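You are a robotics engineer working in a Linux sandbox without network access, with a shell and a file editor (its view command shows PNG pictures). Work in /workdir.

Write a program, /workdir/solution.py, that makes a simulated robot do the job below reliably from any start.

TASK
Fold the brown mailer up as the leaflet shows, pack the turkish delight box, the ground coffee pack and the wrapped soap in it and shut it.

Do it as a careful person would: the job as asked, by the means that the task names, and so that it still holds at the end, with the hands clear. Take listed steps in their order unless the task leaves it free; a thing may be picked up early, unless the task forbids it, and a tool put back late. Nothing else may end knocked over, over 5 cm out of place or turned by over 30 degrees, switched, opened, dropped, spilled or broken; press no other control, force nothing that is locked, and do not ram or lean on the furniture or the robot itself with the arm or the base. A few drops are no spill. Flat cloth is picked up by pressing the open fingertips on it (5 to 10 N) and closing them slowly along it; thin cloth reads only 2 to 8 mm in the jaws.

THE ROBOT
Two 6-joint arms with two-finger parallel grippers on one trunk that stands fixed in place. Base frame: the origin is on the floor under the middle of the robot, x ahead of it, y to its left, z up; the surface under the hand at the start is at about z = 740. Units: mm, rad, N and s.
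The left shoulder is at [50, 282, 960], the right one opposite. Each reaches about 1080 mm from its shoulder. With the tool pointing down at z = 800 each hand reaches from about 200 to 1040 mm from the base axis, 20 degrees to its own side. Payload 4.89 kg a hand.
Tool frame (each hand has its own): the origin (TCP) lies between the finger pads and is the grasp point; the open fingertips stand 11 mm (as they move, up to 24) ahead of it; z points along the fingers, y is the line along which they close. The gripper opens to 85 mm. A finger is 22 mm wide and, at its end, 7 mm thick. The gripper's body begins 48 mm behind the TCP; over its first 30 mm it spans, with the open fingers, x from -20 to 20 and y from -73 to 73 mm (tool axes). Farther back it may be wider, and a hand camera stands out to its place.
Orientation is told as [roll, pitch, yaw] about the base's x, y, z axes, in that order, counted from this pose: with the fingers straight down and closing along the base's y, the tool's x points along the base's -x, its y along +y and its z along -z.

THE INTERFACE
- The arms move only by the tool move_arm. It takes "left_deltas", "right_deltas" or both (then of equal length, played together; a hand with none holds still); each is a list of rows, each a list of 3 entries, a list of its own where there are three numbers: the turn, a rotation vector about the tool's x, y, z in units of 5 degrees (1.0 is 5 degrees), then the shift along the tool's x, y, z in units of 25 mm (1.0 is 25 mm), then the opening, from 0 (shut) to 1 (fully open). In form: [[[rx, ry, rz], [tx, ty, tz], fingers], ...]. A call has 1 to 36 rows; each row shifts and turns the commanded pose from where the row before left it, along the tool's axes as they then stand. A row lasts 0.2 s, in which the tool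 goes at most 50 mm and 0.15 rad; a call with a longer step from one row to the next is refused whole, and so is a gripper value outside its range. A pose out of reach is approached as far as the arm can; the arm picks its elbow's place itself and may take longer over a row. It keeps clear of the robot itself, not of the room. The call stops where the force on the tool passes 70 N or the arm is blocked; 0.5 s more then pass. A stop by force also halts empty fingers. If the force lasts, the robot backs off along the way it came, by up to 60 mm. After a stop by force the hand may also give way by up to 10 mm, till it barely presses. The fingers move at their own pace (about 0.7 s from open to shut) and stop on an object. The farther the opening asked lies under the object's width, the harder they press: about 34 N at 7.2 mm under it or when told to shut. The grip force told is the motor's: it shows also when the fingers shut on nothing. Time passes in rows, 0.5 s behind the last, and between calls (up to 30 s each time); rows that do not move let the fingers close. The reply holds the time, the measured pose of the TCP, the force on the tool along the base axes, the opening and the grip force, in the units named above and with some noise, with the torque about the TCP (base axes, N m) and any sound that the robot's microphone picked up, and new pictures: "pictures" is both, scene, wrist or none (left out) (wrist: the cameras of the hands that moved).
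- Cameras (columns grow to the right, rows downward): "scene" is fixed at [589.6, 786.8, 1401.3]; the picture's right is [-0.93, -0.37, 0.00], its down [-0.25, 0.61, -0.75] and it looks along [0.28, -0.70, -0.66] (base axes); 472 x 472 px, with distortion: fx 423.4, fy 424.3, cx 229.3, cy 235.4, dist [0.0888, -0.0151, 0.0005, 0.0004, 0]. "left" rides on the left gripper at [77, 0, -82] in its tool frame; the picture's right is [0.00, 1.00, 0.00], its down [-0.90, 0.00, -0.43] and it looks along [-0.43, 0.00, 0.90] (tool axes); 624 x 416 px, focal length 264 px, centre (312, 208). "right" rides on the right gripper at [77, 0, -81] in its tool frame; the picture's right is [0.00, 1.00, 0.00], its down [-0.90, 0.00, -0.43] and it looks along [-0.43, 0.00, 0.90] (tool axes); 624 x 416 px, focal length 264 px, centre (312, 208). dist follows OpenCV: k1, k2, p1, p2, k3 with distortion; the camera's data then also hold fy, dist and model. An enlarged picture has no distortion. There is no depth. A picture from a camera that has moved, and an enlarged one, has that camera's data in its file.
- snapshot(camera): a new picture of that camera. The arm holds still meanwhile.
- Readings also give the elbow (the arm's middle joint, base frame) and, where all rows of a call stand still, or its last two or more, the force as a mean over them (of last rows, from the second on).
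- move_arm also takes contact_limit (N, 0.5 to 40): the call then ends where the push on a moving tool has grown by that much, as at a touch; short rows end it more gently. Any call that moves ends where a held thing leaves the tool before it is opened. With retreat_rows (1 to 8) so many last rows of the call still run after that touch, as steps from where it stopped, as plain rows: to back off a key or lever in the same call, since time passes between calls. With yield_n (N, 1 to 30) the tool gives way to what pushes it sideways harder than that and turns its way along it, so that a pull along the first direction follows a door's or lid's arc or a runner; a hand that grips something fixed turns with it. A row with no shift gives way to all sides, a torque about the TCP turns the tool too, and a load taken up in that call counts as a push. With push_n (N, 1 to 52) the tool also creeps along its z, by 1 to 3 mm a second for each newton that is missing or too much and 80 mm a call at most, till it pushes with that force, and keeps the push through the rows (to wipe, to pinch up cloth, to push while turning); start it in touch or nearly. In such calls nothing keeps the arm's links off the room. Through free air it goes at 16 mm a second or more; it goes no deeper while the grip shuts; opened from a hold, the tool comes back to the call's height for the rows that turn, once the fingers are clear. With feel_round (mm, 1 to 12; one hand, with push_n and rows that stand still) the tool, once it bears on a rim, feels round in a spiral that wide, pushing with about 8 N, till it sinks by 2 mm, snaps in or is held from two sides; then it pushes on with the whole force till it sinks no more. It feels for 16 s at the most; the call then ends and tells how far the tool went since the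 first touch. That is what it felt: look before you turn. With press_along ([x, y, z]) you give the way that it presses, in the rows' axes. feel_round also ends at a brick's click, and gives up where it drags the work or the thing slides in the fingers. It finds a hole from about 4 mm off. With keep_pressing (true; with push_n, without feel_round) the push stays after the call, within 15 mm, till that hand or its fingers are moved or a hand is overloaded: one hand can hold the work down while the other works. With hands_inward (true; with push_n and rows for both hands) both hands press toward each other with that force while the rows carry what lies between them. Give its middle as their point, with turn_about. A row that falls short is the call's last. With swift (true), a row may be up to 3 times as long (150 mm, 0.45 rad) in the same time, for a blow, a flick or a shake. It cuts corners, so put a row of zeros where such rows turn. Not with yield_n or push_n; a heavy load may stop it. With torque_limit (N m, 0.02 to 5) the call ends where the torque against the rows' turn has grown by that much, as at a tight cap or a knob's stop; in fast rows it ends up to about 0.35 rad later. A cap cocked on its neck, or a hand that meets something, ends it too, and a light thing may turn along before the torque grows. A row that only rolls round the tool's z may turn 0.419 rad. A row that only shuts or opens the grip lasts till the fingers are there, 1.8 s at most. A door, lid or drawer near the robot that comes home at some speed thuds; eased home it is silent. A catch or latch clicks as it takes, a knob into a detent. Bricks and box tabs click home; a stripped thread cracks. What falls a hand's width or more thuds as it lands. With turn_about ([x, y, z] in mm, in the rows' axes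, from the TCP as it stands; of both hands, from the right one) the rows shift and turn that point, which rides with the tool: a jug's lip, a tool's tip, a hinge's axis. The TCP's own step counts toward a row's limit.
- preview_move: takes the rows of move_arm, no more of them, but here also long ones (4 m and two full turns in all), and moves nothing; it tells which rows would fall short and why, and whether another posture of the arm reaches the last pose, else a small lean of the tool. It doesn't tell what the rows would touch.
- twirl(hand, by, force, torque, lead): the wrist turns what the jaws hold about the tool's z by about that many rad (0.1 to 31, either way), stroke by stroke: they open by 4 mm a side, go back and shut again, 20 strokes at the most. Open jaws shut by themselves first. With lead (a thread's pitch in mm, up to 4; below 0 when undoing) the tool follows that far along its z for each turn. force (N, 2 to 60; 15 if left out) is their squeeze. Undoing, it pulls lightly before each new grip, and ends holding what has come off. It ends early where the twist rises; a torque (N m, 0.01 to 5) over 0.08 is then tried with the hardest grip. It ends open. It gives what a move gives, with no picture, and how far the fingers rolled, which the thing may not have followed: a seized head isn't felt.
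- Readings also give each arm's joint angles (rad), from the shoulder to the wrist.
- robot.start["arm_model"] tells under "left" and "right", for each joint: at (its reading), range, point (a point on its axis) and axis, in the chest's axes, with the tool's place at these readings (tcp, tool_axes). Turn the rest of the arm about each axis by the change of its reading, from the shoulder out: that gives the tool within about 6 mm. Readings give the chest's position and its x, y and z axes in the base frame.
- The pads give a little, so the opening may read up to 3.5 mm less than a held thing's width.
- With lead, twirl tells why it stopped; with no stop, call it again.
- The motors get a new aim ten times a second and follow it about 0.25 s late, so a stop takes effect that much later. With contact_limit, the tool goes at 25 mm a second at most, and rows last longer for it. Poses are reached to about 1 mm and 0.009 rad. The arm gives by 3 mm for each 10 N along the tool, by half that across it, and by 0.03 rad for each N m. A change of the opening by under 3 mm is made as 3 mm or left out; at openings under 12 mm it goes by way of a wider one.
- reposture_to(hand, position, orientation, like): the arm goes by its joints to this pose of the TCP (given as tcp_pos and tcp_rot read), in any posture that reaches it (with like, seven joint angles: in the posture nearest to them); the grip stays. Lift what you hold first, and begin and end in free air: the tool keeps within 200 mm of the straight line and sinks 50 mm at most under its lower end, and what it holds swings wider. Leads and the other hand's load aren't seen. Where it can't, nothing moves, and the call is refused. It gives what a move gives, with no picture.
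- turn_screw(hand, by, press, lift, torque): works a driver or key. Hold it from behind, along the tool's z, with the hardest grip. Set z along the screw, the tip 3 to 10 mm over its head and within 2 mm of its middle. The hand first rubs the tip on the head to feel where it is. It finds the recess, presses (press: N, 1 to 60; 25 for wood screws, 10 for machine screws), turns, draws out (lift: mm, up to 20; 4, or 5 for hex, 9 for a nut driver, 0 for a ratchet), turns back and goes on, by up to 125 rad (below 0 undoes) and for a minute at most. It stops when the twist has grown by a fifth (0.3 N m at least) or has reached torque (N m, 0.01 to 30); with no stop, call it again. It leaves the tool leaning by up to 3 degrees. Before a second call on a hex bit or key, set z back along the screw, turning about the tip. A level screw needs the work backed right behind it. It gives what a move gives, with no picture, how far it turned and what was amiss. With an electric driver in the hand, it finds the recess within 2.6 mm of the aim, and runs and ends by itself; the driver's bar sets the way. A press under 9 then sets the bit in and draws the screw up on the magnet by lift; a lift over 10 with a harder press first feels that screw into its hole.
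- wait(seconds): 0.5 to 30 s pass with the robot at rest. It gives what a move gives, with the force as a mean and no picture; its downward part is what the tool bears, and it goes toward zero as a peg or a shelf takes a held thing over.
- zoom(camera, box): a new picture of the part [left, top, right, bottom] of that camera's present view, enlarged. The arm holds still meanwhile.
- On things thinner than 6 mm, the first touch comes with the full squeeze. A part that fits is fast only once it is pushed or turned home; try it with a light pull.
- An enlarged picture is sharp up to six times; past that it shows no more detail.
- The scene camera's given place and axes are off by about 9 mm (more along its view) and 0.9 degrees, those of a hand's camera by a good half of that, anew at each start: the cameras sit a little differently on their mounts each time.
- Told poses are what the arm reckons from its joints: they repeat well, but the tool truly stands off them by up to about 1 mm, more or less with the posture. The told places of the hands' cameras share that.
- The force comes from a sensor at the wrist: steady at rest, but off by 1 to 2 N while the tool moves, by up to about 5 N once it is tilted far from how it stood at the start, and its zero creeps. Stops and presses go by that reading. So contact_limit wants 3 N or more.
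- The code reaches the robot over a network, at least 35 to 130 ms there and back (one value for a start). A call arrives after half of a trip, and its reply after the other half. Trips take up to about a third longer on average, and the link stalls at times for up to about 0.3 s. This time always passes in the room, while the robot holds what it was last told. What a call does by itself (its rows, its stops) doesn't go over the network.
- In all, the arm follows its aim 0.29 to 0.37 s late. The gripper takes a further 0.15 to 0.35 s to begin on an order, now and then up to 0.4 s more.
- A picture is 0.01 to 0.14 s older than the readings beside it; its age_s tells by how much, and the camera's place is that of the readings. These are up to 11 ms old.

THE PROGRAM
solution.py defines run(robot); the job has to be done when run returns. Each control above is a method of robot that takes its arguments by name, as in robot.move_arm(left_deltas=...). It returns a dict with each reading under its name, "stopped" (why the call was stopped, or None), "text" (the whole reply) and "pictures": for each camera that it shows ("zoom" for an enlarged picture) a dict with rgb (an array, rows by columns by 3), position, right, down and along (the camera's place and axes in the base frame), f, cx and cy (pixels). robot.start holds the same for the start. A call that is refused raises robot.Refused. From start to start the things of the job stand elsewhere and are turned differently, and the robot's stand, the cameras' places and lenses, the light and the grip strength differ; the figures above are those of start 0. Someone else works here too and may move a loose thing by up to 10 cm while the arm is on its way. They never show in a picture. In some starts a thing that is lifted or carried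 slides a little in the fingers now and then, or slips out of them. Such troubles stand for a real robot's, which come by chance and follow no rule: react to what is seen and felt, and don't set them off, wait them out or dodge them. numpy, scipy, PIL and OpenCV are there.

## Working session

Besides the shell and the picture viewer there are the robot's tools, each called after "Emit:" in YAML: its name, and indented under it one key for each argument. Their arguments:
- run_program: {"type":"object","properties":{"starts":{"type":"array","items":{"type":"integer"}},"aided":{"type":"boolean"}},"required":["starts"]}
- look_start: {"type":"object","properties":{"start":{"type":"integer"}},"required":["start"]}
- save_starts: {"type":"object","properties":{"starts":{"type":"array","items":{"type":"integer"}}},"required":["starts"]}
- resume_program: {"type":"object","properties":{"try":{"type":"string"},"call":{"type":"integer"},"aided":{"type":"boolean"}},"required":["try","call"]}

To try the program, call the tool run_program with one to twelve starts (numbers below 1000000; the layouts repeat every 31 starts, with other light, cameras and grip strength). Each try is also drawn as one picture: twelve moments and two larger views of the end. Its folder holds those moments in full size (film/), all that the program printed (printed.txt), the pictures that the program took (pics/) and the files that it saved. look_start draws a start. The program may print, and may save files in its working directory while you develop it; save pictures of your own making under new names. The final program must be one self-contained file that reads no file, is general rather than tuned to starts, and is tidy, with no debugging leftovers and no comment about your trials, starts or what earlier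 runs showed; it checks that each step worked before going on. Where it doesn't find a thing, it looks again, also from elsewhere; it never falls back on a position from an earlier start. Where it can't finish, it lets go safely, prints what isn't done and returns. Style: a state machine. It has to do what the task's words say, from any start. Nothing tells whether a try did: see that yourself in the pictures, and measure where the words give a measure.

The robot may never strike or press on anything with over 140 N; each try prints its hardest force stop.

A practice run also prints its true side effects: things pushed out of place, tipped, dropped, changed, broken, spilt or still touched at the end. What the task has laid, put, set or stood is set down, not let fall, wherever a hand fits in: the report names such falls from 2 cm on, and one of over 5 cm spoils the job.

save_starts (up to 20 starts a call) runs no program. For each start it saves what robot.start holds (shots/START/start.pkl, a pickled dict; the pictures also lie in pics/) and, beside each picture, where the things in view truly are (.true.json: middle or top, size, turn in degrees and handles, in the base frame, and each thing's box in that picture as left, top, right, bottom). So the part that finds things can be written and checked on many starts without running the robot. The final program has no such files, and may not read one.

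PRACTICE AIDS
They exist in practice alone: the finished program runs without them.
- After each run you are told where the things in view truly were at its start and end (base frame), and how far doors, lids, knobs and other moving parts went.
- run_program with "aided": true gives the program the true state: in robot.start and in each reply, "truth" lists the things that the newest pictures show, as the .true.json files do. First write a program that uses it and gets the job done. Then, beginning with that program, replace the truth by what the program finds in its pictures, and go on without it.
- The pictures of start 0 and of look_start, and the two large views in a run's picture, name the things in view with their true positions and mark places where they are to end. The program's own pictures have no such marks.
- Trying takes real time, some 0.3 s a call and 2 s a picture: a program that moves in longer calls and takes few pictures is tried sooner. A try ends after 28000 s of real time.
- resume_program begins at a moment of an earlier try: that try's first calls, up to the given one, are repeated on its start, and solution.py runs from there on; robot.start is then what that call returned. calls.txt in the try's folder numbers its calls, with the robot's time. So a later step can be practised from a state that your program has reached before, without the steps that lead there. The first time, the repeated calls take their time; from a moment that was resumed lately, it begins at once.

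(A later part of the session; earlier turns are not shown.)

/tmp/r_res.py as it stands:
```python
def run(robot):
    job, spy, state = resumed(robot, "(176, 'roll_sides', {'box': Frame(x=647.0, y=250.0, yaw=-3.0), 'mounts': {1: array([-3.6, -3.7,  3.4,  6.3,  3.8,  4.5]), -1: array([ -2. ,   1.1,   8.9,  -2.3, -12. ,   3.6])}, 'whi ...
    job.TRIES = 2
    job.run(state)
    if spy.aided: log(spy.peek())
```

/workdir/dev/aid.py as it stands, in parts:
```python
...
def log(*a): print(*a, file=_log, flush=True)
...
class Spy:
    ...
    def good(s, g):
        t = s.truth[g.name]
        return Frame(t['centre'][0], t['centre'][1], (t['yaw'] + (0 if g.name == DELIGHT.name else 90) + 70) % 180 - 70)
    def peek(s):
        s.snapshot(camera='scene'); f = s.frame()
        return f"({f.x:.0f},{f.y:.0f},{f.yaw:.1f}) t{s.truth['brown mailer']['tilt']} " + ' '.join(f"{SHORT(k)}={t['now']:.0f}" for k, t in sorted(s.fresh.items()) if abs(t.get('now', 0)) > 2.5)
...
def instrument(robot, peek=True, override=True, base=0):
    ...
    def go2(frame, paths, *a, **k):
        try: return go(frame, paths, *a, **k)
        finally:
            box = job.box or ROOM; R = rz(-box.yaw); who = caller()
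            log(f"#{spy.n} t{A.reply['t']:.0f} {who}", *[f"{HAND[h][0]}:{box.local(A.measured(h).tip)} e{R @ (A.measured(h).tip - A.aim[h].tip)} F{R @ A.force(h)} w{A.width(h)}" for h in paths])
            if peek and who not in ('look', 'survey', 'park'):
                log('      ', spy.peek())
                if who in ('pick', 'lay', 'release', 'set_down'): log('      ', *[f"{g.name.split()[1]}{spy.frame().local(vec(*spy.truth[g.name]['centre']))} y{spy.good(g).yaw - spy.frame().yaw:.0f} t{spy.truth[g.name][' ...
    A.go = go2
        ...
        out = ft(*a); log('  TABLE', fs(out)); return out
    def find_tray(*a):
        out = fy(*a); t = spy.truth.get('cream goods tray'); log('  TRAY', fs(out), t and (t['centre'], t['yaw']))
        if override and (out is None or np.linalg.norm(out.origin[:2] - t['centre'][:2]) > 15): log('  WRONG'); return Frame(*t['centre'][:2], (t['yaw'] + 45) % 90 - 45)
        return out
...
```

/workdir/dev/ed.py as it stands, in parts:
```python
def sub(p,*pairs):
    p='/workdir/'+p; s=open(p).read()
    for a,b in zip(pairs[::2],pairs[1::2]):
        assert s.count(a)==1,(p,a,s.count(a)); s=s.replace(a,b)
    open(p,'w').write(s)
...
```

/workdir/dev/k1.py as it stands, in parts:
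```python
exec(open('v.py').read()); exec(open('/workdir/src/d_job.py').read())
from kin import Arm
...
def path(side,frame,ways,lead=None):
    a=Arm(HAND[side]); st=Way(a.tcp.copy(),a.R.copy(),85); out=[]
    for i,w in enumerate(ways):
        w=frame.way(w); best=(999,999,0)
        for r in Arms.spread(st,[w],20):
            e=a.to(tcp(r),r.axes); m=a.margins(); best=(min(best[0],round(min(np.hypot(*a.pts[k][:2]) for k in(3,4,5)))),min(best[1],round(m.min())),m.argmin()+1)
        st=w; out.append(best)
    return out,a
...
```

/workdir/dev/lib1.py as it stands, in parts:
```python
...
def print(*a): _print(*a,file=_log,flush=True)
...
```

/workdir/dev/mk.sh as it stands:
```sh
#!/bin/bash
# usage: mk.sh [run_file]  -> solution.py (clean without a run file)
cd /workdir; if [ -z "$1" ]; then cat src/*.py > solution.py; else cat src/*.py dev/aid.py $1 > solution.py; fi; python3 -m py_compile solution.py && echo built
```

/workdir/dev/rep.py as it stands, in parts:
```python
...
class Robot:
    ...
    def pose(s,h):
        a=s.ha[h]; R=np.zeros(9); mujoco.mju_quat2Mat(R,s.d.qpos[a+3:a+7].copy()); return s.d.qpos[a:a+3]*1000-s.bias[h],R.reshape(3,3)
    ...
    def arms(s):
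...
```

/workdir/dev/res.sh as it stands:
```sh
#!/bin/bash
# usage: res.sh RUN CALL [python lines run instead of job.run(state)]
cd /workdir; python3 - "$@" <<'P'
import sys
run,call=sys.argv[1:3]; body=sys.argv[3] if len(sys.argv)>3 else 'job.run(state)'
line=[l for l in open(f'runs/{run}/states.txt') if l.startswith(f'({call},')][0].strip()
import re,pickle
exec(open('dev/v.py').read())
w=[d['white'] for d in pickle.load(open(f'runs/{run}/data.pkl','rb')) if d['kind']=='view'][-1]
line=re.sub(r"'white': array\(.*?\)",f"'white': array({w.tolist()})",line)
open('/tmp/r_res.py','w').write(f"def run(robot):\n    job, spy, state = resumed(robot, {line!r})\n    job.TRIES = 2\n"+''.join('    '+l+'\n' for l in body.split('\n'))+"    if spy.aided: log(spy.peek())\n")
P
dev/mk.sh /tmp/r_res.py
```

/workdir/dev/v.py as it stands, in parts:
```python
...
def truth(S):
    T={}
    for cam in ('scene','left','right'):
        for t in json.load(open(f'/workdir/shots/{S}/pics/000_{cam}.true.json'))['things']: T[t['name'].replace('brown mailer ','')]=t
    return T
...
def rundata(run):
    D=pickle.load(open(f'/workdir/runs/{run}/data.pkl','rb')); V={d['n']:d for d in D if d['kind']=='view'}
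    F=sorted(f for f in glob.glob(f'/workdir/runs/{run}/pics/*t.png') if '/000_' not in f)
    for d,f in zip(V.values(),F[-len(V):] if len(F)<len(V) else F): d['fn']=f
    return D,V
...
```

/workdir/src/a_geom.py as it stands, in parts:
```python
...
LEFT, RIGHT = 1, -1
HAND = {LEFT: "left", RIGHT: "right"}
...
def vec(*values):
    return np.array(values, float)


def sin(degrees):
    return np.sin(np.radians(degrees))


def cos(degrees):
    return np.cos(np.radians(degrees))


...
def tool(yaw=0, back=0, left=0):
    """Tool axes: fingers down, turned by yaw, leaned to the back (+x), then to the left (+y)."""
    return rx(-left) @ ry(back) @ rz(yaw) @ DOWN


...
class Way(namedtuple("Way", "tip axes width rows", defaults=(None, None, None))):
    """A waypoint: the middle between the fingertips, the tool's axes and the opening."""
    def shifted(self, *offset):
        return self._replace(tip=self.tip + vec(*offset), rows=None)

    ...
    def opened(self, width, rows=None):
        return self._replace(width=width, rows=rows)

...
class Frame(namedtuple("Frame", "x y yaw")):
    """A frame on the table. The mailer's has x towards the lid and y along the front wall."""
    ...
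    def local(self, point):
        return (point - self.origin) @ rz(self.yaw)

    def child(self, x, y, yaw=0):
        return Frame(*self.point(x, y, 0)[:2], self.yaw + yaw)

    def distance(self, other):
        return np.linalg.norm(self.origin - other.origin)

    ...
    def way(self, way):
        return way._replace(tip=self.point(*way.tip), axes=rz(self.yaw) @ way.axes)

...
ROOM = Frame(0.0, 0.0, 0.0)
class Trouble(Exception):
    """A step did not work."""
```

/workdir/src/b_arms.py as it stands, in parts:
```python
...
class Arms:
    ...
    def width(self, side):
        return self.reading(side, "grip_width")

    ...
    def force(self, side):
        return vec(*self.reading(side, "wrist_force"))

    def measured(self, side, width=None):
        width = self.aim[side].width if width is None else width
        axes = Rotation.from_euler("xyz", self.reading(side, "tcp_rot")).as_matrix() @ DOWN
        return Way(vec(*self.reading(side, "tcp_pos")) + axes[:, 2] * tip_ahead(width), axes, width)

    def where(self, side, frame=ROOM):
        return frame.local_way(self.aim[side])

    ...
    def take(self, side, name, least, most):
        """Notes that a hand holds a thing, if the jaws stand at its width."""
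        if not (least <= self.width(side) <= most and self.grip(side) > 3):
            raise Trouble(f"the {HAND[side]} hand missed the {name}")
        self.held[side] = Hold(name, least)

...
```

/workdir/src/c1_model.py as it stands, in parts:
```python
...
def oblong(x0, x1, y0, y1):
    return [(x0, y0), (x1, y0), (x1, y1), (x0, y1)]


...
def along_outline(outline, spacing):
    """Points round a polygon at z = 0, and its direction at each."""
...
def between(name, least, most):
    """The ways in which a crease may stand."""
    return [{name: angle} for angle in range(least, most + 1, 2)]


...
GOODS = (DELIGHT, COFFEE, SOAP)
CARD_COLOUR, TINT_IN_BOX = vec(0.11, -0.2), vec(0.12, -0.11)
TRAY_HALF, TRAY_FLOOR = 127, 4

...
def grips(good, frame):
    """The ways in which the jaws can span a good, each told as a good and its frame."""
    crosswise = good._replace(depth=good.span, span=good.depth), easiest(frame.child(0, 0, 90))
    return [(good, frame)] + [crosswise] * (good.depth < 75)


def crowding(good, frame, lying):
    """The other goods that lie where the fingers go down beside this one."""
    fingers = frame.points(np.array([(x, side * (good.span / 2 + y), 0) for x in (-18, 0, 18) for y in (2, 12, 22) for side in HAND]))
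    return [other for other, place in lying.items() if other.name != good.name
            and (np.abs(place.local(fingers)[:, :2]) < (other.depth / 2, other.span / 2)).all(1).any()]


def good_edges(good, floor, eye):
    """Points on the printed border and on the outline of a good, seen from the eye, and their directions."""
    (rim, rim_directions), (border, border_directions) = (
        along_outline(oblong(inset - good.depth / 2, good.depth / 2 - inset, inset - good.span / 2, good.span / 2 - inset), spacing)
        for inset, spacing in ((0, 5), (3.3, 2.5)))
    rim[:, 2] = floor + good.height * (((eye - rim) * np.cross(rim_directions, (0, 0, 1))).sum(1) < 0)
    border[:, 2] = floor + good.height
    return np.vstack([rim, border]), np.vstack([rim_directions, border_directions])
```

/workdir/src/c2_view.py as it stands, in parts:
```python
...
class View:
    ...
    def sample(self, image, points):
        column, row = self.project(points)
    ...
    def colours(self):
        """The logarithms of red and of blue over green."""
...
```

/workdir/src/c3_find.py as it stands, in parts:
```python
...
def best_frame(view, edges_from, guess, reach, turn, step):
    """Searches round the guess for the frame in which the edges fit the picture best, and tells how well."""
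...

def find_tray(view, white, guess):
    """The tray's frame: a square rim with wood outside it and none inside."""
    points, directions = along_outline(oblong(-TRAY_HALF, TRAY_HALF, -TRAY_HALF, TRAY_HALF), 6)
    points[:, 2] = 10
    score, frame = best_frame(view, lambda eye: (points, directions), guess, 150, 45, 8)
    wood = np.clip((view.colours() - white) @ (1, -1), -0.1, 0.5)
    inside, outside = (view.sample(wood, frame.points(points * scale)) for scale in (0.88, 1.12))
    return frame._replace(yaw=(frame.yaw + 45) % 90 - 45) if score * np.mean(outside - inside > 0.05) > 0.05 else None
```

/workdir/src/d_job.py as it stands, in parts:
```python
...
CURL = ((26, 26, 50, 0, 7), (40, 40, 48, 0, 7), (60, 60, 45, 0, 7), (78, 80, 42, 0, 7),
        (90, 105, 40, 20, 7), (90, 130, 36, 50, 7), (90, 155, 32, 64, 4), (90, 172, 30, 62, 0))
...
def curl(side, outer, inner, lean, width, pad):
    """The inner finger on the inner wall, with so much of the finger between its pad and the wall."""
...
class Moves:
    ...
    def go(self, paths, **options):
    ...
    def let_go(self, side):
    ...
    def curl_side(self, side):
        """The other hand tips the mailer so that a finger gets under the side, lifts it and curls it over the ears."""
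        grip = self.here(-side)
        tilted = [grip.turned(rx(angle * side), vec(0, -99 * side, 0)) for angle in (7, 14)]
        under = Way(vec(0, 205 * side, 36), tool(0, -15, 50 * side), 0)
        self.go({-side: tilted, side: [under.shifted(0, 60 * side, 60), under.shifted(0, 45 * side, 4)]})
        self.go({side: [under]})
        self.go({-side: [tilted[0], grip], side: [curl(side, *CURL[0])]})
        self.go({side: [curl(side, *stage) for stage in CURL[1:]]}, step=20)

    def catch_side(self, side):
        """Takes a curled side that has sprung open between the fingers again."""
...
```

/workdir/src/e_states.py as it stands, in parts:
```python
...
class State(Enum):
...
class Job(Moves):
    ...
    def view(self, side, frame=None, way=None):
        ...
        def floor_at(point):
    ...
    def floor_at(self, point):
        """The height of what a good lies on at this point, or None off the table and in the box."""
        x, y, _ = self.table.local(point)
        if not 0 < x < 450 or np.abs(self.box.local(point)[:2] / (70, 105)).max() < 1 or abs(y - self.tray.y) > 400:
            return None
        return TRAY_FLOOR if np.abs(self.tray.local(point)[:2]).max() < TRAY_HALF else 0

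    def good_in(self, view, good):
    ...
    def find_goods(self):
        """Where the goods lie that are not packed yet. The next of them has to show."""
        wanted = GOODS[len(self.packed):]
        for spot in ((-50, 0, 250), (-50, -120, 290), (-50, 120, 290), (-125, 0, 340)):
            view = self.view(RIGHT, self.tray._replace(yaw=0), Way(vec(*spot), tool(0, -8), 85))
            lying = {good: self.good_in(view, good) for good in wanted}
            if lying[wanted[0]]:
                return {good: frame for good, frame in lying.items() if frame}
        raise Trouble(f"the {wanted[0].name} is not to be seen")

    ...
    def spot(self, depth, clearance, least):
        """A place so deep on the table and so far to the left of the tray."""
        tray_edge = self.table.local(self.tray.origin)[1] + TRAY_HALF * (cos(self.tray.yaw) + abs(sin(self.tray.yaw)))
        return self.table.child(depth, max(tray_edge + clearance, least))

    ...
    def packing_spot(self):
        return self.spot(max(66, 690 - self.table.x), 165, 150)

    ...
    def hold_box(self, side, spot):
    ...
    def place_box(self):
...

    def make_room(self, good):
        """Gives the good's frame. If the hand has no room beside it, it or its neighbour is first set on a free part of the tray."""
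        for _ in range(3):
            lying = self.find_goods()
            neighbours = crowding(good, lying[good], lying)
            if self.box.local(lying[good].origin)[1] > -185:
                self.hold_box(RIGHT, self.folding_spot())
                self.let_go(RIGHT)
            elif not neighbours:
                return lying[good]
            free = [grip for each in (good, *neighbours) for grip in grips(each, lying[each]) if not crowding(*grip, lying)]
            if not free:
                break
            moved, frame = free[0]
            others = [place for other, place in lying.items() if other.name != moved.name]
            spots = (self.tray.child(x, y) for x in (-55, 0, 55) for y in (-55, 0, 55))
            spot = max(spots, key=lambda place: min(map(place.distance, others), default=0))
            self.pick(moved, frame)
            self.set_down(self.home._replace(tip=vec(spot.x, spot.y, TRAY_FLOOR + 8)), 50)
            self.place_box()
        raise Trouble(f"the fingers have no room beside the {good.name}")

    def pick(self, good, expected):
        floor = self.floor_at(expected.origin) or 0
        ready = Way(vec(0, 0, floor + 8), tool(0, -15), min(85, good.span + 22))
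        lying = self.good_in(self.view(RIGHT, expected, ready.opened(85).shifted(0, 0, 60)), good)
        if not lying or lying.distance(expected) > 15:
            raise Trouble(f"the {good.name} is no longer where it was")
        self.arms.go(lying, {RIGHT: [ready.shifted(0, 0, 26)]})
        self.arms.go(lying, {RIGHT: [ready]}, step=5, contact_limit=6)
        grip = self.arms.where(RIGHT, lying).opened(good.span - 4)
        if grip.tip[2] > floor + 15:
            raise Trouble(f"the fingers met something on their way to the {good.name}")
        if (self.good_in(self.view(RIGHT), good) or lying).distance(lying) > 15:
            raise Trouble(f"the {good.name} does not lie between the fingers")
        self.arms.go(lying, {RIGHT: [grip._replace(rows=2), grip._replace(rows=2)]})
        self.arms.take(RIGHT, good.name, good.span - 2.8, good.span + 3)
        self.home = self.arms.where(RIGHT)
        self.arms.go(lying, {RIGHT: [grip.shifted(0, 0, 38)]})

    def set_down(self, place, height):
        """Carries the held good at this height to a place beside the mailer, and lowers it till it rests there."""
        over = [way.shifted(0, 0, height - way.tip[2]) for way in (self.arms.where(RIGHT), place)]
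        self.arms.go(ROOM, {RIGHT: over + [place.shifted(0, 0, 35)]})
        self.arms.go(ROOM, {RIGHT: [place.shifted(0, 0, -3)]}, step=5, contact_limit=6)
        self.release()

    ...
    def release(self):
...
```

```bash
cd /workdir && python3 - <<'P'
import sys; sys.path.insert(0,'dev')
from ed import *
sub('src/c1_model.py','TRAY_HALF, TRAY_FLOOR = 127, 4','TRAY_HALF, TRAY_FLOOR, TRAY_RIM = vec(130, 125), 4, 14\nTRAY_OUTLINE = along_outline(oblong(-128.5, 128.5, -123.5, 123.5), 6)')
between('src/c1_model.py','def crowding(','def good_edges(','''def finger_room(good, frame):
    """Points on the table where the fingers go down beside a good."""
    return frame.points(np.array([(x, side * (good.span / 2 + y), 0) for x in (-18, 0, 18) for y in (2, 12, 22) for side in HAND]))


def crowding(good, frame, lying):
    """The other goods that lie in the fingers' way."""
    return [other for other, place in lying.items() if other.name != good.name
            and (np.abs(place.local(finger_room(good, frame))[:, :2]) < (other.depth / 2, other.span / 2)).all(1).any()]


def at_rim(good, frame, tray):
    """Whether the tray's rim lies in the fingers' way."""
    beyond = (np.abs(tray.local(finger_room(good, frame))[:, :2]) - TRAY_HALF).max(1)
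    return beyond.max() > -5 and beyond.min() < 2


''')
s=open('src/c3_find.py').read(); i=s.index('def find_tray')
open('src/c3_find.py','w').write(s[:i]+'''def find_tray(view, white, guess):
    """The tray's frame: a rim with wood outside it and none inside."""
    points, directions = TRAY_OUTLINE[0] + vec(0, 0, TRAY_RIM), TRAY_OUTLINE[1]
    score, frame = best_frame(view, lambda eye: (points, directions), guess, 150, 90, 8)
    wood = np.clip((view.colours() - white) @ (1, -1), -0.1, 0.5)
    inside, outside = (view.sample(wood, frame.points(points * scale)) for scale in (0.88, 1.12))
    return frame if score * np.mean(outside - inside > 0.05) > 0.06 else None
''')
sub('src/d_job.py','''        self.go({-side: [tilted[0], grip], side: [curl(side, *CURL[0])]})
''','''        self.go({-side: [tilted[0], grip], side: [curl(side, *CURL[0])]})
        if self.arms.force(-side)[2] > 13:
            raise Trouble("the front wall has slid in the fingers")
''')
sub('src/e_states.py','''TRAY_FLOOR if np.abs(self.tray.local(point)[:2]).max() < TRAY_HALF else 0''','''TRAY_FLOOR if (np.abs(self.tray.local(point)[:2]) < TRAY_HALF).all() else 0''',
'''            lying = {good: self.good_in(view, good) for good in wanted}
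''','''            self.tray = find_tray(view, self.white, self.tray) or self.tray
            lying = {good: self.good_in(view, good) for good in wanted}
''',
'''        tray_edge = self.table.local(self.tray.origin)[1] + TRAY_HALF * (cos(self.tray.yaw) + abs(sin(self.tray.yaw)))
''','''        tray_edge = self.table.local(self.tray.points(TRAY_OUTLINE[0]))[:, 1].max()
''','self.table.x), 165, 150)','self.table.x), 180, 150)')
between('src/e_states.py','    def make_room(','    def set_down(','''    def make_room(self, good):
        """Gives the good's frame, once the hand has room beside it: what is in the way is moved first."""
        for _ in range(5):
            lying = self.find_goods()
            neighbours = crowding(good, lying[good], lying)
            free = [grip for each in (good, *neighbours) for grip in grips(each, lying[each]) if not crowding(*grip, lying)]
            if not free:
                break
            moved, frame = free[0]
            beside_box = self.box.local(frame.origin)[1] > -200
            if beside_box:
                self.hold_box(RIGHT, self.spot(62, 310, 0))
                self.let_go(RIGHT)
            if at_rim(moved, frame, self.tray):
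                self.slide_off_rim(moved, frame)
            elif neighbours or beside_box:
                self.set_aside(moved, frame, lying)
            else:
                return frame
            self.place_box()
        raise Trouble(f"the fingers have no room beside the {good.name}")

    def slide_off_rim(self, good, frame):
        """Takes a good by its top, above the tray's rim, and slides it away from the rim."""
        away = (self.tray.origin - frame.origin) * (1 if self.floor_at(frame.origin) else -1)
        self.grasp(good, frame, TRAY_RIM + 4.5)
        self.arms.go(ROOM, {RIGHT: [self.arms.where(RIGHT).shifted(*(35 * away / np.linalg.norm(away)))]}, step=8)
        self.release()

    def set_aside(self, good, frame, lying):
        others = [place for other, place in lying.items() if other.name != good.name]
        spots = (self.tray.child(x, y) for x in (0, -50, 50) for y in (0, -50, 50))
        spot = max(spots, key=lambda place: min(map(place.distance, others), default=0))
        self.pick(good, frame)
        self.set_down(self.home._replace(tip=vec(spot.x, spot.y, TRAY_FLOOR + 8)), 50)

    def grasp(self, good, expected, height):
        """Closes the fingers on a good, with their tips at this height."""
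        ready = Way(vec(0, 0, height), tool(0, -15), min(85, good.span + 22))
        lying = self.good_in(self.view(RIGHT, expected, Way(vec(0, 0, 72), ready.axes, 85)), good)
        if not lying or lying.distance(expected) > 12:
            raise Trouble(f"the {good.name} is no longer where it was")
        self.arms.go(lying, {RIGHT: [ready._replace(tip=vec(0, 0, 38))]})
        self.arms.go(lying, {RIGHT: [ready]}, step=5, contact_limit=6)
        grip = self.arms.where(RIGHT, lying).opened(good.span - 4)
        if grip.tip[2] > height + 5:
            raise Trouble(f"the fingers met something on their way to the {good.name}")
        if (self.good_in(self.view(RIGHT), good) or lying).distance(lying) > 15:
            raise Trouble(f"the {good.name} does not lie between the fingers")
        self.arms.go(lying, {RIGHT: [grip._replace(rows=2), grip._replace(rows=2)]})
        self.arms.take(RIGHT, good.name, good.span - 2.8, good.span + 1.5)

    def pick(self, good, frame):
        self.grasp(good, frame, (self.floor_at(frame.origin) or 0) + 8)
        self.home = self.arms.where(RIGHT)
        self.arms.go(ROOM, {RIGHT: [self.home.shifted(0, 0, 38)]})

''')
sub('dev/aid.py',"if who in ('pick', 'lay', 'release', 'set_down')","if who in ('grasp', 'pick', 'lay', 'release', 'set_down', 'slide_off_rim')",
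"""for g in GOODS if g.name in spy.truth])""","""for g in GOODS if g.name in spy.truth], 'tray', spy.truth.get('cream goods tray', {}).get('centre'))""")
P
grep -n "^(385" runs/026_start19/states.txt | cut -c1-900; dev/res.sh 026_start19 385 'job.failures=1
job.pack()'
```

```text
13:(385, 'pack', {'box': Frame(x=np.float64(691.1937530184879), y=np.float64(201.89566987857125), yaw=np.float64(0.6017982635293124)), 'mounts': {1: array([  5. ,  -6.9, -12.9,   4. ,   4.9,   4.3]), -1: array([ 2.7,  2.2,  8.7, -3.9, -1.9,  3.4])}, 'white': array([ 0.1, -0.2]), 'table': Frame(x=np.float64(576.8883508020334), y=0, yaw=np.float64(-0.1547886854926083)), 'tray': Frame(x=np.float64(720.7184033543512), y=np.float64(-96.7433925401251), yaw=np.float64(-3.225895771954434)), 'folds': {'back': 89, ('back ear', 1): 90, ('back ear', -1): 90, 'front': np.float64(91.27559929045152), ('front ear', 1): 90, ('front ear', -1): 90, ('outer', -1): 90, ('top', -1): 90, ('inner', -1): 90, ('outer', 1): 90, ('top', 1): 90, ('inner', 1): 90}, 'locked': [-1, 1], 'packed': [Good(name='turkish delight box', depth=85, span=52, height=22, hue=38), Good(name='ground coffee pack', depth=45, span=70, h
built
```

Emit:
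resume_program:
  try: "026_start19"
  call: 385
  aided: true

```text
start 19: the program ran to its end; ended at 578 s after 78 calls; force stops 0; side effects: none; picture: runs/027_start19/film.png
truly, at the start (base frame, mm): brown mailer middle [734.0, 331.0, 741.0], turned -60.0 degrees; turkish delight box middle [661.0, -53.0, 755.0], turned -93.0 degrees; brown mailer inside top [737.0, 333.0, 743.0], turned -60.0 degrees; ground coffee pack middle [720.0, -151.0, 754.0], turned -93.0 degrees; wrapped soap middle [786.0, -55.0, 754.0], turned -93.0 degrees; cream goods tray middle [718.0, -101.0, 747.0], turned -93.0 degrees; brown mailer left front ear middle [593.0, 391.0, 741.0], turned to -0.0 degrees (shut 90.0, open 0.0); brown mailer left outer wall middle [669.0, 444.0, 741.0], turned to 0.0 degrees (shut 90.0, open 0.0); brown mailer front wall middle [654.0, 285.0, 741.0], turned to 0.0 degrees (shut 90.0, open 0.0); brown mailer left wall top middle [651.0, 474.0, 741.0], turned to 0.0 degrees (shut 90.0, open 0.0); brown mailer left inner wall middle [634.0, 504.0, 741.0], turned to 0.0 degrees (shut 90.0, open 0.0); brown mailer left back ear middle [752.0, 483.0, 741.0], turned to 0.0 degrees (shut 90.0, open 0.0); brown mailer back wall middle [815.0, 378.0, 741.0], turned to -0.0 degrees (shut 90.0, open 0.0); brown mailer right front ear middle [716.0, 179.0, 741.0], turned to -0.0 degrees (shut 90.0, open 0.0); brown mailer right outer wall middle [799.0, 219.0, 741.0], turned to 0.0 degrees (shut 90.0, open 0.0); brown mailer left lid wing middle [839.0, 519.0, 741.0], turned to 0.0 degrees (shut 90.0, open 0.0)
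truly, at the end (base frame, mm): brown mailer middle [692.0, 213.0, 741.0], turned -90.0 degrees; turkish delight box middle [690.0, 267.0, 754.0], turned -178.0 degrees; brown mailer inside top [696.0, 213.0, 743.0], turned -90.0 degrees; ground coffee pack middle [715.0, 186.0, 753.0], turned -91.0 degrees; wrapped soap middle [667.0, 188.0, 753.0], turned -90.0 degrees; brown mailer tuck flap middle [753.0, 213.0, 952.0], turned to 0.0 degrees (shut 90.0, open 0.0); brown mailer right lid wing middle [753.0, 103.0, 865.0], turned to 1.2 degrees (shut 90.0, open 0.0); brown mailer left lid wing middle [753.0, 323.0, 865.0], turned to 1.4 degrees (shut 90.0, open 0.0); brown mailer lid middle [753.0, 213.0, 864.0], turned to 1.1 degrees (shut 90.0, open 0.0); brown mailer left wall top middle [692.0, 308.0, 805.0], turned to 88.7 degrees (shut 90.0, open 0.0); brown mailer right wall top middle [692.0, 118.0, 805.0], turned to 88.4 degrees (shut 90.0, open 0.0); brown mailer left outer wall middle [692.0, 312.0, 773.0], turned to 89.6 degrees (shut 90.0, open 0.0); brown mailer left inner wall middle [692.0, 304.0, 774.0], turned to 90.7 degrees (shut 90.0, open 0.0); brown mailer right inner wall middle [692.0, 122.0, 774.0], turned to 91.0 degrees (shut 90.0, open 0.0); brown mailer right outer wall middle [692.0, 114.0, 773.0], turned to 89.6 degrees (shut 90.0, open 0.0); brown mailer front wall middle [630.0, 213.0, 773.0], turned to 90.0 degrees (shut 90.0, open 0.0)
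truly, parts that move: brown mailer left front ear turns from 90 (shut) to 0 (open) degrees: -0 at the start, -75.2 to 163.1 on the way, 89.5 at the end; brown mailer left outer wall turns from 90 (shut) to 0 (open) degrees: 0 at the start, -0.9 to 90 on the way, 89.6 at the end; brown mailer front wall turns from 90 (shut) to 0 (open) degrees: 0 at the start, -0.3 to 161.9 on the way, 90 at the end; brown mailer left wall top turns from 90 (shut) to 0 (open) degrees: 0 at the start, -0.7 to 99 on the way, 88.7 at the end; brown mailer left inner wall turns from 90 (shut) to 0 (open) degrees: 0 at the start, 0 to 110.4 on the way, 90.7 at the end; brown mailer left back ear turns from 90 (shut) to 0 (open) degrees: 0 at the start, -77 to 156.4 on the way, 89.5 at the end; brown mailer back wall turns from 90 (shut) to 0 (open) degrees: -0 at the start, -0 to 162.2 on the way, 89.3 at the end; brown mailer right front ear turns from 90 (shut) to 0 (open) degrees: -0 at the start, -75.2 to 164.2 on the way, 89.5 at the end
```

```bash
cd /workdir && cat > dev/pk.sh <<'P'
#!/bin/bash
sed "s/  */ /g; s/\[ /[/g; s/\. / /g; s/ t0 / /; s/([0-9]*,[0-9]*,[-0-9.]*) .*W=.*//; s/; the commanded pose.*//" /workdir/runs/$1/log.txt | awk '/^[#=]/{printf "\n%s",$0;next}{printf " |%s",$0}' | grep -E "${2:-.}" | cut -c1-${W:-300}; echo
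P
chmod +x dev/pk.sh; dev/pk.sh 027_start19 'grasp|pick|slide_off|release|find_goods|TROUBLE|lay'
```

```text
#393 t507 find_goods r:[-23.3 -298.9 251.4] e[-0.2 0.1 1.4] F[0.1 1.3 0.1] w85.3 |  | TRAY (719.1,-99.6,86.6) ([718.0, -101.0, 747.0], -93.0) | GOOD #395 wrapped soap (733.5,-16.5,-3.1) score 0.197 err [0.5 1.5 -0.1] 
#397 t511 grasp r:[41.1 -219 71.7] e[0.7 0.2 -0.3] F[-0.1 0.7 0 ] w85.3 |  | delight[-0.7 55 14 ] y2 coffee[23.9 -27.1 13 ] y-0 t0 soap[40.9 -218.2 14 ] y-3 t0 tray [718.0, -101.0, 747.0] | GOOD #399 wrapped soap (734.5,-15.4,-3.1) score 0.203 err [1.5 2.6 -0.1] 
#401 t513 grasp r:[42 -218 38.1] e[0.7 0.1 0.1] F[0.1 1 0.3] w82.4 |  | delight[-0.7 55 14 ] y2 coffee[23.9 -27.1 13 ] y-0 t0 soap[40.9 -218.2 14 ] y-3 t0 tray [718.0, -101.0, 747.0]
#403 t515 grasp r:[42 -217.9 19.1] e[0.7 0.2 0.6] F[-0.3 1.1 -0.2] w82.4 |  | delight[-0.7 55 14 ] y2 coffee[23.9 -27.1 13 ] y-0 t0 soap[40.9 -218.2 14 ] y-3 t0 tray [718.0, -101.0, 747.0] | GOOD #405 wrapped soap (734.3,-15.1,-3.4) score 0.141 err [1.3 2.9 -0.4] 
#407 t518 grasp r:[42 -218.3 18.4] e[0.7 -0.2 -0.1] F[0.2 1.3 -0.3] w60.0 |  | delight[-0.7 55 14 ] y2 coffee[23.9 -27.1 13 ] y-0 t0 soap[40.9 -215.2 14 ] y-3 t0 tray [718.0, -101.0, 747.0]
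#409 t520 slide_off_rim r:[35.9 -253.1 18.3] e[0.8 -0.5 -0.2] F[-0.1 1.5 0.2] w60.0 |  | delight[-0.7 55 14 ] y2 coffee[23.9 -27.1 13 ] y-0 t0 soap[34.7 -250.2 14 ] y-3 t0 tray [718.0, -101.0, 747.0]
#411 t522 release r:[6.8 -250.8 124.9] e[0.1 -0 0.1] F[0.4 1.1 -0.3] w67.3 |  | delight[-0.7 55 14 ] y2 coffee[23.9 -27.1 13 ] y-0 t0 soap[34.7 -250.2 14 ] y-3 t0 tray [718.0, -101.0, 747.0]
#431 t550 find_goods r:[-20.6 -315.5 250.3] e[0 -0.3 0.3] F[0.1 0.8 0 ] w84.7 |  | TRAY (719.3,-99.9,86.7) ([718.0, -101.0, 747.0], -93.0) | GOOD #433 wrapped soap (727.9,-48.6,-2.8) score 0.213 err [0.9 1.4 0.2] 
#435 t554 grasp r:[38.4 -263.8 72 ] e[0.4 0.2 -0 ] F[0.1 1.1 0.5] w84.7 |  | delight[-2 54 14.] y2 coffee[23 -27 13.] y-1 t0 soap[35 -263 14.] y-3 t0 tray [718.0, -101.0, 747.0] | GOOD #437 wrapped soap (728.3,-47.8,-2.9) score 0.202 err [1.3 2.2 0.1] 
#439 t556 grasp r:[38.6 -263.2 37.6] e[0.2 -0 -0.4] F[0.3 1.3 0.6] w82.1 |  | delight[-2 54 14.] y2 coffee[23 -27 13.] y-1 t0 soap[35 -263 14.] y-3 t0 tray [718.0, -101.0, 747.0]
#441 t558 grasp r:[38.5 -263.4 12.2] e[0.1 -0.2 0.2] F[-0 1.2 0.5] w82.1 |  | delight[-2 54 14.] y2 coffee[23 -27 13.] y-1 t0 soap[35 -263 14.] y-3 t0 tray [718.0, -101.0, 747.0] | GOOD #443 wrapped soap (727.7,-46.8,-2.9) score 0.127 err [0.7 3.2 0.1] 
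#445 t560 grasp r:[38.9 -263 11.4] e[0.4 0.2 -0.6] F[0.2 1.1 -0.7] w60.0 |  | delight[-2 54 14.] y2 coffee[23 -27 13.] y-1 t0 soap[34 -260 16.] y-3 t0 tray [718.0, -101.0, 747.0]
#447 t562 pick r:[39.1 -263 49.6] e[0.6 0.2 -0.4] F[0.1 1.2 -0.7] w60.0 |  | delight[-2 54 14.] y2 coffee[23 -27 13.] y-1 t0 soap[34 -260 54.] y-3 t0 tray [718.0, -101.0, 747.0]
#449 t563 lay r:[-15 -245.1 50.3] e[-0 -0.1 -0.7] F[0.5 1.1 -0.5] w60.0 |  | delight[-2 54 14.] y2 coffee[23 -27 13.] y-1 t0 soap[-20 -242 55.] y0 t0 tray [718.0, -101.0, 747.0]
#454 t567 lay r:[-32.4 -16.1 96.5] e[-0.4 0.2 0.5] F[-0.3 0.5 -0.6] w60.0 |  | delight[-2 54 14.] y2 coffee[23 -27 13.] y-1 t0 soap[-36 -12 101.] y0 t9 tray [718.0, -101.0, 747.0]
#456 t572 lay r:[-20.1 -28.3 13.9] e[-0.1 0.1 -0.1] F[-0 0.7 0.1] w60.0 |  | delight[-2 54 14.] y2 coffee[23 -27 13.] y-1 t0 soap[-24 -24 19.] y0 t9 tray [718.0, -101.0, 747.0]
#458 t575 release r:[-35.7 -18.6 122.8] e[-0.4 0.2 0.2] F[0.2 1 0.1] w67.3 |  | delight[-2 54 14.] y2 coffee[23 -27 13.] y-1 t0 soap[-25 -25 13.] y0 t0 tray [718.0, -101.0, 747.0]
```

```bash
cd /workdir && python3 - <<'P'
exec(open('/workdir/dev/v.py').read())
import os
for run in sorted(os.listdir('runs')):
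    if run[:3] not in ('023','024','025','026'): continue
    D,V=rundata(run); o=[]
    for d in V.values():
        if d['who']=='look' and d['side']==LEFT and d['widths'][RIGHT]<5 and 'front' not in d['folds']:
            o.append(Frame(*d['frame']).local(d['hands'][RIGHT][0]).round(0))
    tr=[l.strip() for l in open(f'runs/{run}/log.txt') if l.startswith('TROUBLE')]
    if len(o)>1 and (np.abs(np.diff(o,axis=0)).max()>3 or tr): print(run,*o,len(tr))
P
cat >> dev/aid.py <<'P'
def inject(job, who, nth, rows, loose=(), shove=None):
    """the nth move made by the function `who` ends after so many rows; the hands in `loose` lose their hold"""
    A = job.arms; move = A.robot.move_arm; left = [nth]
    def move_arm(**kw):
        fr = sys._getframe(1)
        while fr.f_code.co_name in ('go', 'go2', 'settle', 'move_arm'): fr = fr.f_back
        left[0] -= fr.f_code.co_name == who
        if left[0]: return move(**kw)
        left[0] = -1; A.reply = move(**{k: v[:rows] if k.endswith('deltas') else v for k, v in kw.items()})
        if loose: A.reply = move(**{f'{HAND[s]}_deltas': [[[0, 0, 0], [0, 0, 0], min(1, (A.width(s) + 12) / 85)]] * 3 for s in loose})
        for s in HAND: A.aim[s] = A.measured(s, 0 if A.grip(s) > 5 and A.width(s) < 6 else min(85, A.width(s)))
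        for s in loose: A.held.pop(s, None)
        log('INJECTED', who, A.robot.peek() if A.robot.aided else ''); raise Trouble('injected')
    A.robot.move_arm = move_arm
def until(job, state, last):
    """runs from the state till `last` is through"""
    fn = getattr(job, last)
    def stop():
        out = fn(); return out if out.name.lower() == last else State.DONE
    setattr(job, last, stop); job.run(state)
P
grep "^==" runs/026_start24/log.txt | tr '\n' ';'
```

```text
023_start15 [-95. -15.   1.] [-96. -16.   1.] [-97. -16.   1.] 1
023_start7 [-93. -15.   1.] [-95. -16.   1.] [-95. -15.   1.] 2
023_start8 [-94. -14.   2.] [-96. -16.   1.] [-96. -16.   1.] 1
024_start15 [-95. -15.   1.] [-97. -17.   1.] [-97. -16.   1.] 1
024_start18 [-93. -15.   2.] [-95. -17.   1.] [-95. -17.   1.] 3
025_start17 [-95. -15.   2.] [-96. -17.   2.] [-96. -17.   1.] 1
025_start19 [-95. -11.   1.] [-96. -13.   1.] [-96. -12.   1.] 4
025_start22 [-94. -14.   1.] [-96. -16.   1.] [-96. -15.   1.] 2
026_start19 [-94. -13.   2.] [-93. -13.   1.] [-94. -13.   1.] 2
== survey at call 0 t0;== raise_back at call 23 t0;== stand_back at call 67 t0;== stand_front at call 84 t0;== fold_ears at call 114 t158;== fold_ears at call 145 t0;== roll_sides at call 177 t0;== roll_sides at call 201 t0;== pack at call 240 t0;== pack at call 278 t0;== pack at call 311 t0;== crease_tuck at call 344 t0;== shut at call 365 t0;
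```

```bash
cd /workdir && dev/res.sh 026_start24 23 "job.TRIES=4
inject(job,'swing',1,10,[RIGHT])
inject(job,'bend_front_wall',1,9,[RIGHT])
inject(job,'curl_side',2,4,[LEFT])
inject(job,'lock_side',4,4,[RIGHT])
inject(job,'enter_wings',1,9,[LEFT])
inject(job,'take_lid',1,3,[LEFT])
job.run(state)"
```

```text
built
```

Emit:
resume_program:
  try: "026_start24"
  call: 23
  aided: true

```text
start 24: the program ran to its end; ended at 987 s after 742 calls; force stops 0; side effects: none; picture: runs/028_start24/film.png
truly, at the start (base frame, mm): brown mailer middle [781.0, 277.0, 741.0], turned -71.0 degrees; turkish delight box middle [710.0, -170.0, 755.0], turned -90.0 degrees; brown mailer inside top [785.0, 279.0, 743.0], turned -71.0 degrees; ground coffee pack middle [775.0, -265.0, 754.0], turned -90.0 degrees; wrapped soap middle [835.0, -165.0, 754.0], turned -90.0 degrees; brown mailer left front ear middle [654.0, 363.0, 741.0], turned to -0.0 degrees (shut 90.0, open 0.0); brown mailer left outer wall middle [738.0, 400.0, 741.0], turned to 0.0 degrees (shut 90.0, open 0.0); brown mailer left wall top middle [727.0, 433.0, 741.0], turned to 0.0 degrees (shut 90.0, open 0.0); brown mailer left inner wall middle [716.0, 466.0, 741.0], turned to 0.0 degrees (shut 90.0, open 0.0); brown mailer left back ear middle [827.0, 423.0, 741.0], turned to 0.0 degrees (shut 90.0, open 0.0); brown mailer front wall middle [693.0, 247.0, 741.0], turned to 0.0 degrees (shut 90.0, open 0.0); brown mailer back wall middle [869.0, 308.0, 741.0], turned to -0.0 degrees (shut 90.0, open 0.0); brown mailer left lid wing middle [920.0, 443.0, 741.0], turned to 0.0 degrees (shut 90.0, open 0.0); cream goods tray middle [770.0, -215.0, 747.0], turned -90.0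 degrees; brown mailer right front ear middle [734.0, 132.0, 741.0], turned to -0.0 degrees (shut 90.0, open 0.0); brown mailer right outer wall middle [823.0, 155.0, 741.0], turned to 0.0 degrees (shut 90.0, open 0.0)
truly, at the end (base frame, mm): brown mailer right wall top middle [660.0, 50.0, 804.0], turned to 91.7 degrees (shut 90.0, open 0.0); brown mailer left wall top middle [682.0, 239.0, 805.0], turned to 86.9 degrees (shut 90.0, open 0.0); brown mailer right outer wall middle [660.0, 47.0, 773.0], turned to 89.6 degrees (shut 90.0, open 0.0); brown mailer left outer wall middle [682.0, 243.0, 773.0], turned to 89.6 degrees (shut 90.0, open 0.0); brown mailer right lid wing middle [661.0, 58.0, 779.0], turned to 89.0 degrees (shut 90.0, open 0.0); brown mailer left lid wing middle [681.0, 232.0, 779.0], turned to 89.0 degrees (shut 90.0, open 0.0); brown mailer right inner wall middle [661.0, 54.0, 773.0], turned to 87.7 degrees (shut 90.0, open 0.0); brown mailer left inner wall middle [682.0, 236.0, 774.0], turned to 92.5 degrees (shut 90.0, open 0.0); brown mailer lid middle [671.0, 145.0, 802.0], turned to 91.0 degrees (shut 90.0, open 0.0); brown mailer front wall middle [610.0, 152.0, 773.0], turned to 89.2 degrees (shut 90.0, open 0.0); brown mailer tuck flap middle [613.0, 152.0, 772.0], turned to 88.6 degrees (shut 90.0, open 0.0); brown mailer back wall middle [732.0, 138.0, 773.0], turned to 91.2 degrees (shut 90.0, open 0.0); cream goods tray middle [770.0, -215.0, 747.0], turned -90.0 degrees
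truly, parts that move: brown mailer left front ear turns from 90 (shut) to 0 (open) degrees: -0 at the start, -76.4 to 166.6 on the way, 89.5 at the end; brown mailer left outer wall turns from 90 (shut) to 0 (open) degrees: 0 at the start, -0.6 to 90.4 on the way, 89.6 at the end; brown mailer left wall top turns from 90 (shut) to 0 (open) degrees: 0 at the start, -0.7 to 98.6 on the way, 86.9 at the end; brown mailer left inner wall turns from 90 (shut) to 0 (open) degrees: 0 at the start, 0 to 111.2 on the way, 92.5 at the end; brown mailer left back ear turns from 90 (shut) to 0 (open) degrees: 0 at the start, -76.8 to 156.5 on the way, 89.5 at the end; brown mailer front wall turns from 90 (shut) to 0 (open) degrees: 0 at the start, -16.4 to 162.2 on the way, 89.2 at the end; brown mailer back wall turns from 90 (shut) to 0 (open) degrees: -0 at the start, -0.1 to 162.2 on the way, 91.2 at the end; brown mailer left lid wing turns from 90 (shut) to 0 (open) degrees: 0 at the start, 0 to 96.1 on the way, 89 at the end
Trouble in creasing the back wall: injected
Trouble in standing the front wall up: injected
Trouble in standing the front wall up: the right hand missed the blank
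Trouble in rolling the side walls over the ears: injected
Trouble in rolling the side walls over the ears: injected
Trouble in rolling the side walls over the ears: the left inner wall does not lie against the outer one
Trouble in rolling the side walls over the ears: the left inner wall does not lie against the outer one
Trouble in shutting the lid: injected
Trouble in shutting the lid: the right hand missed the wing
Trouble in shutting the lid: injected
The mailer is folded, packed and shut.
```

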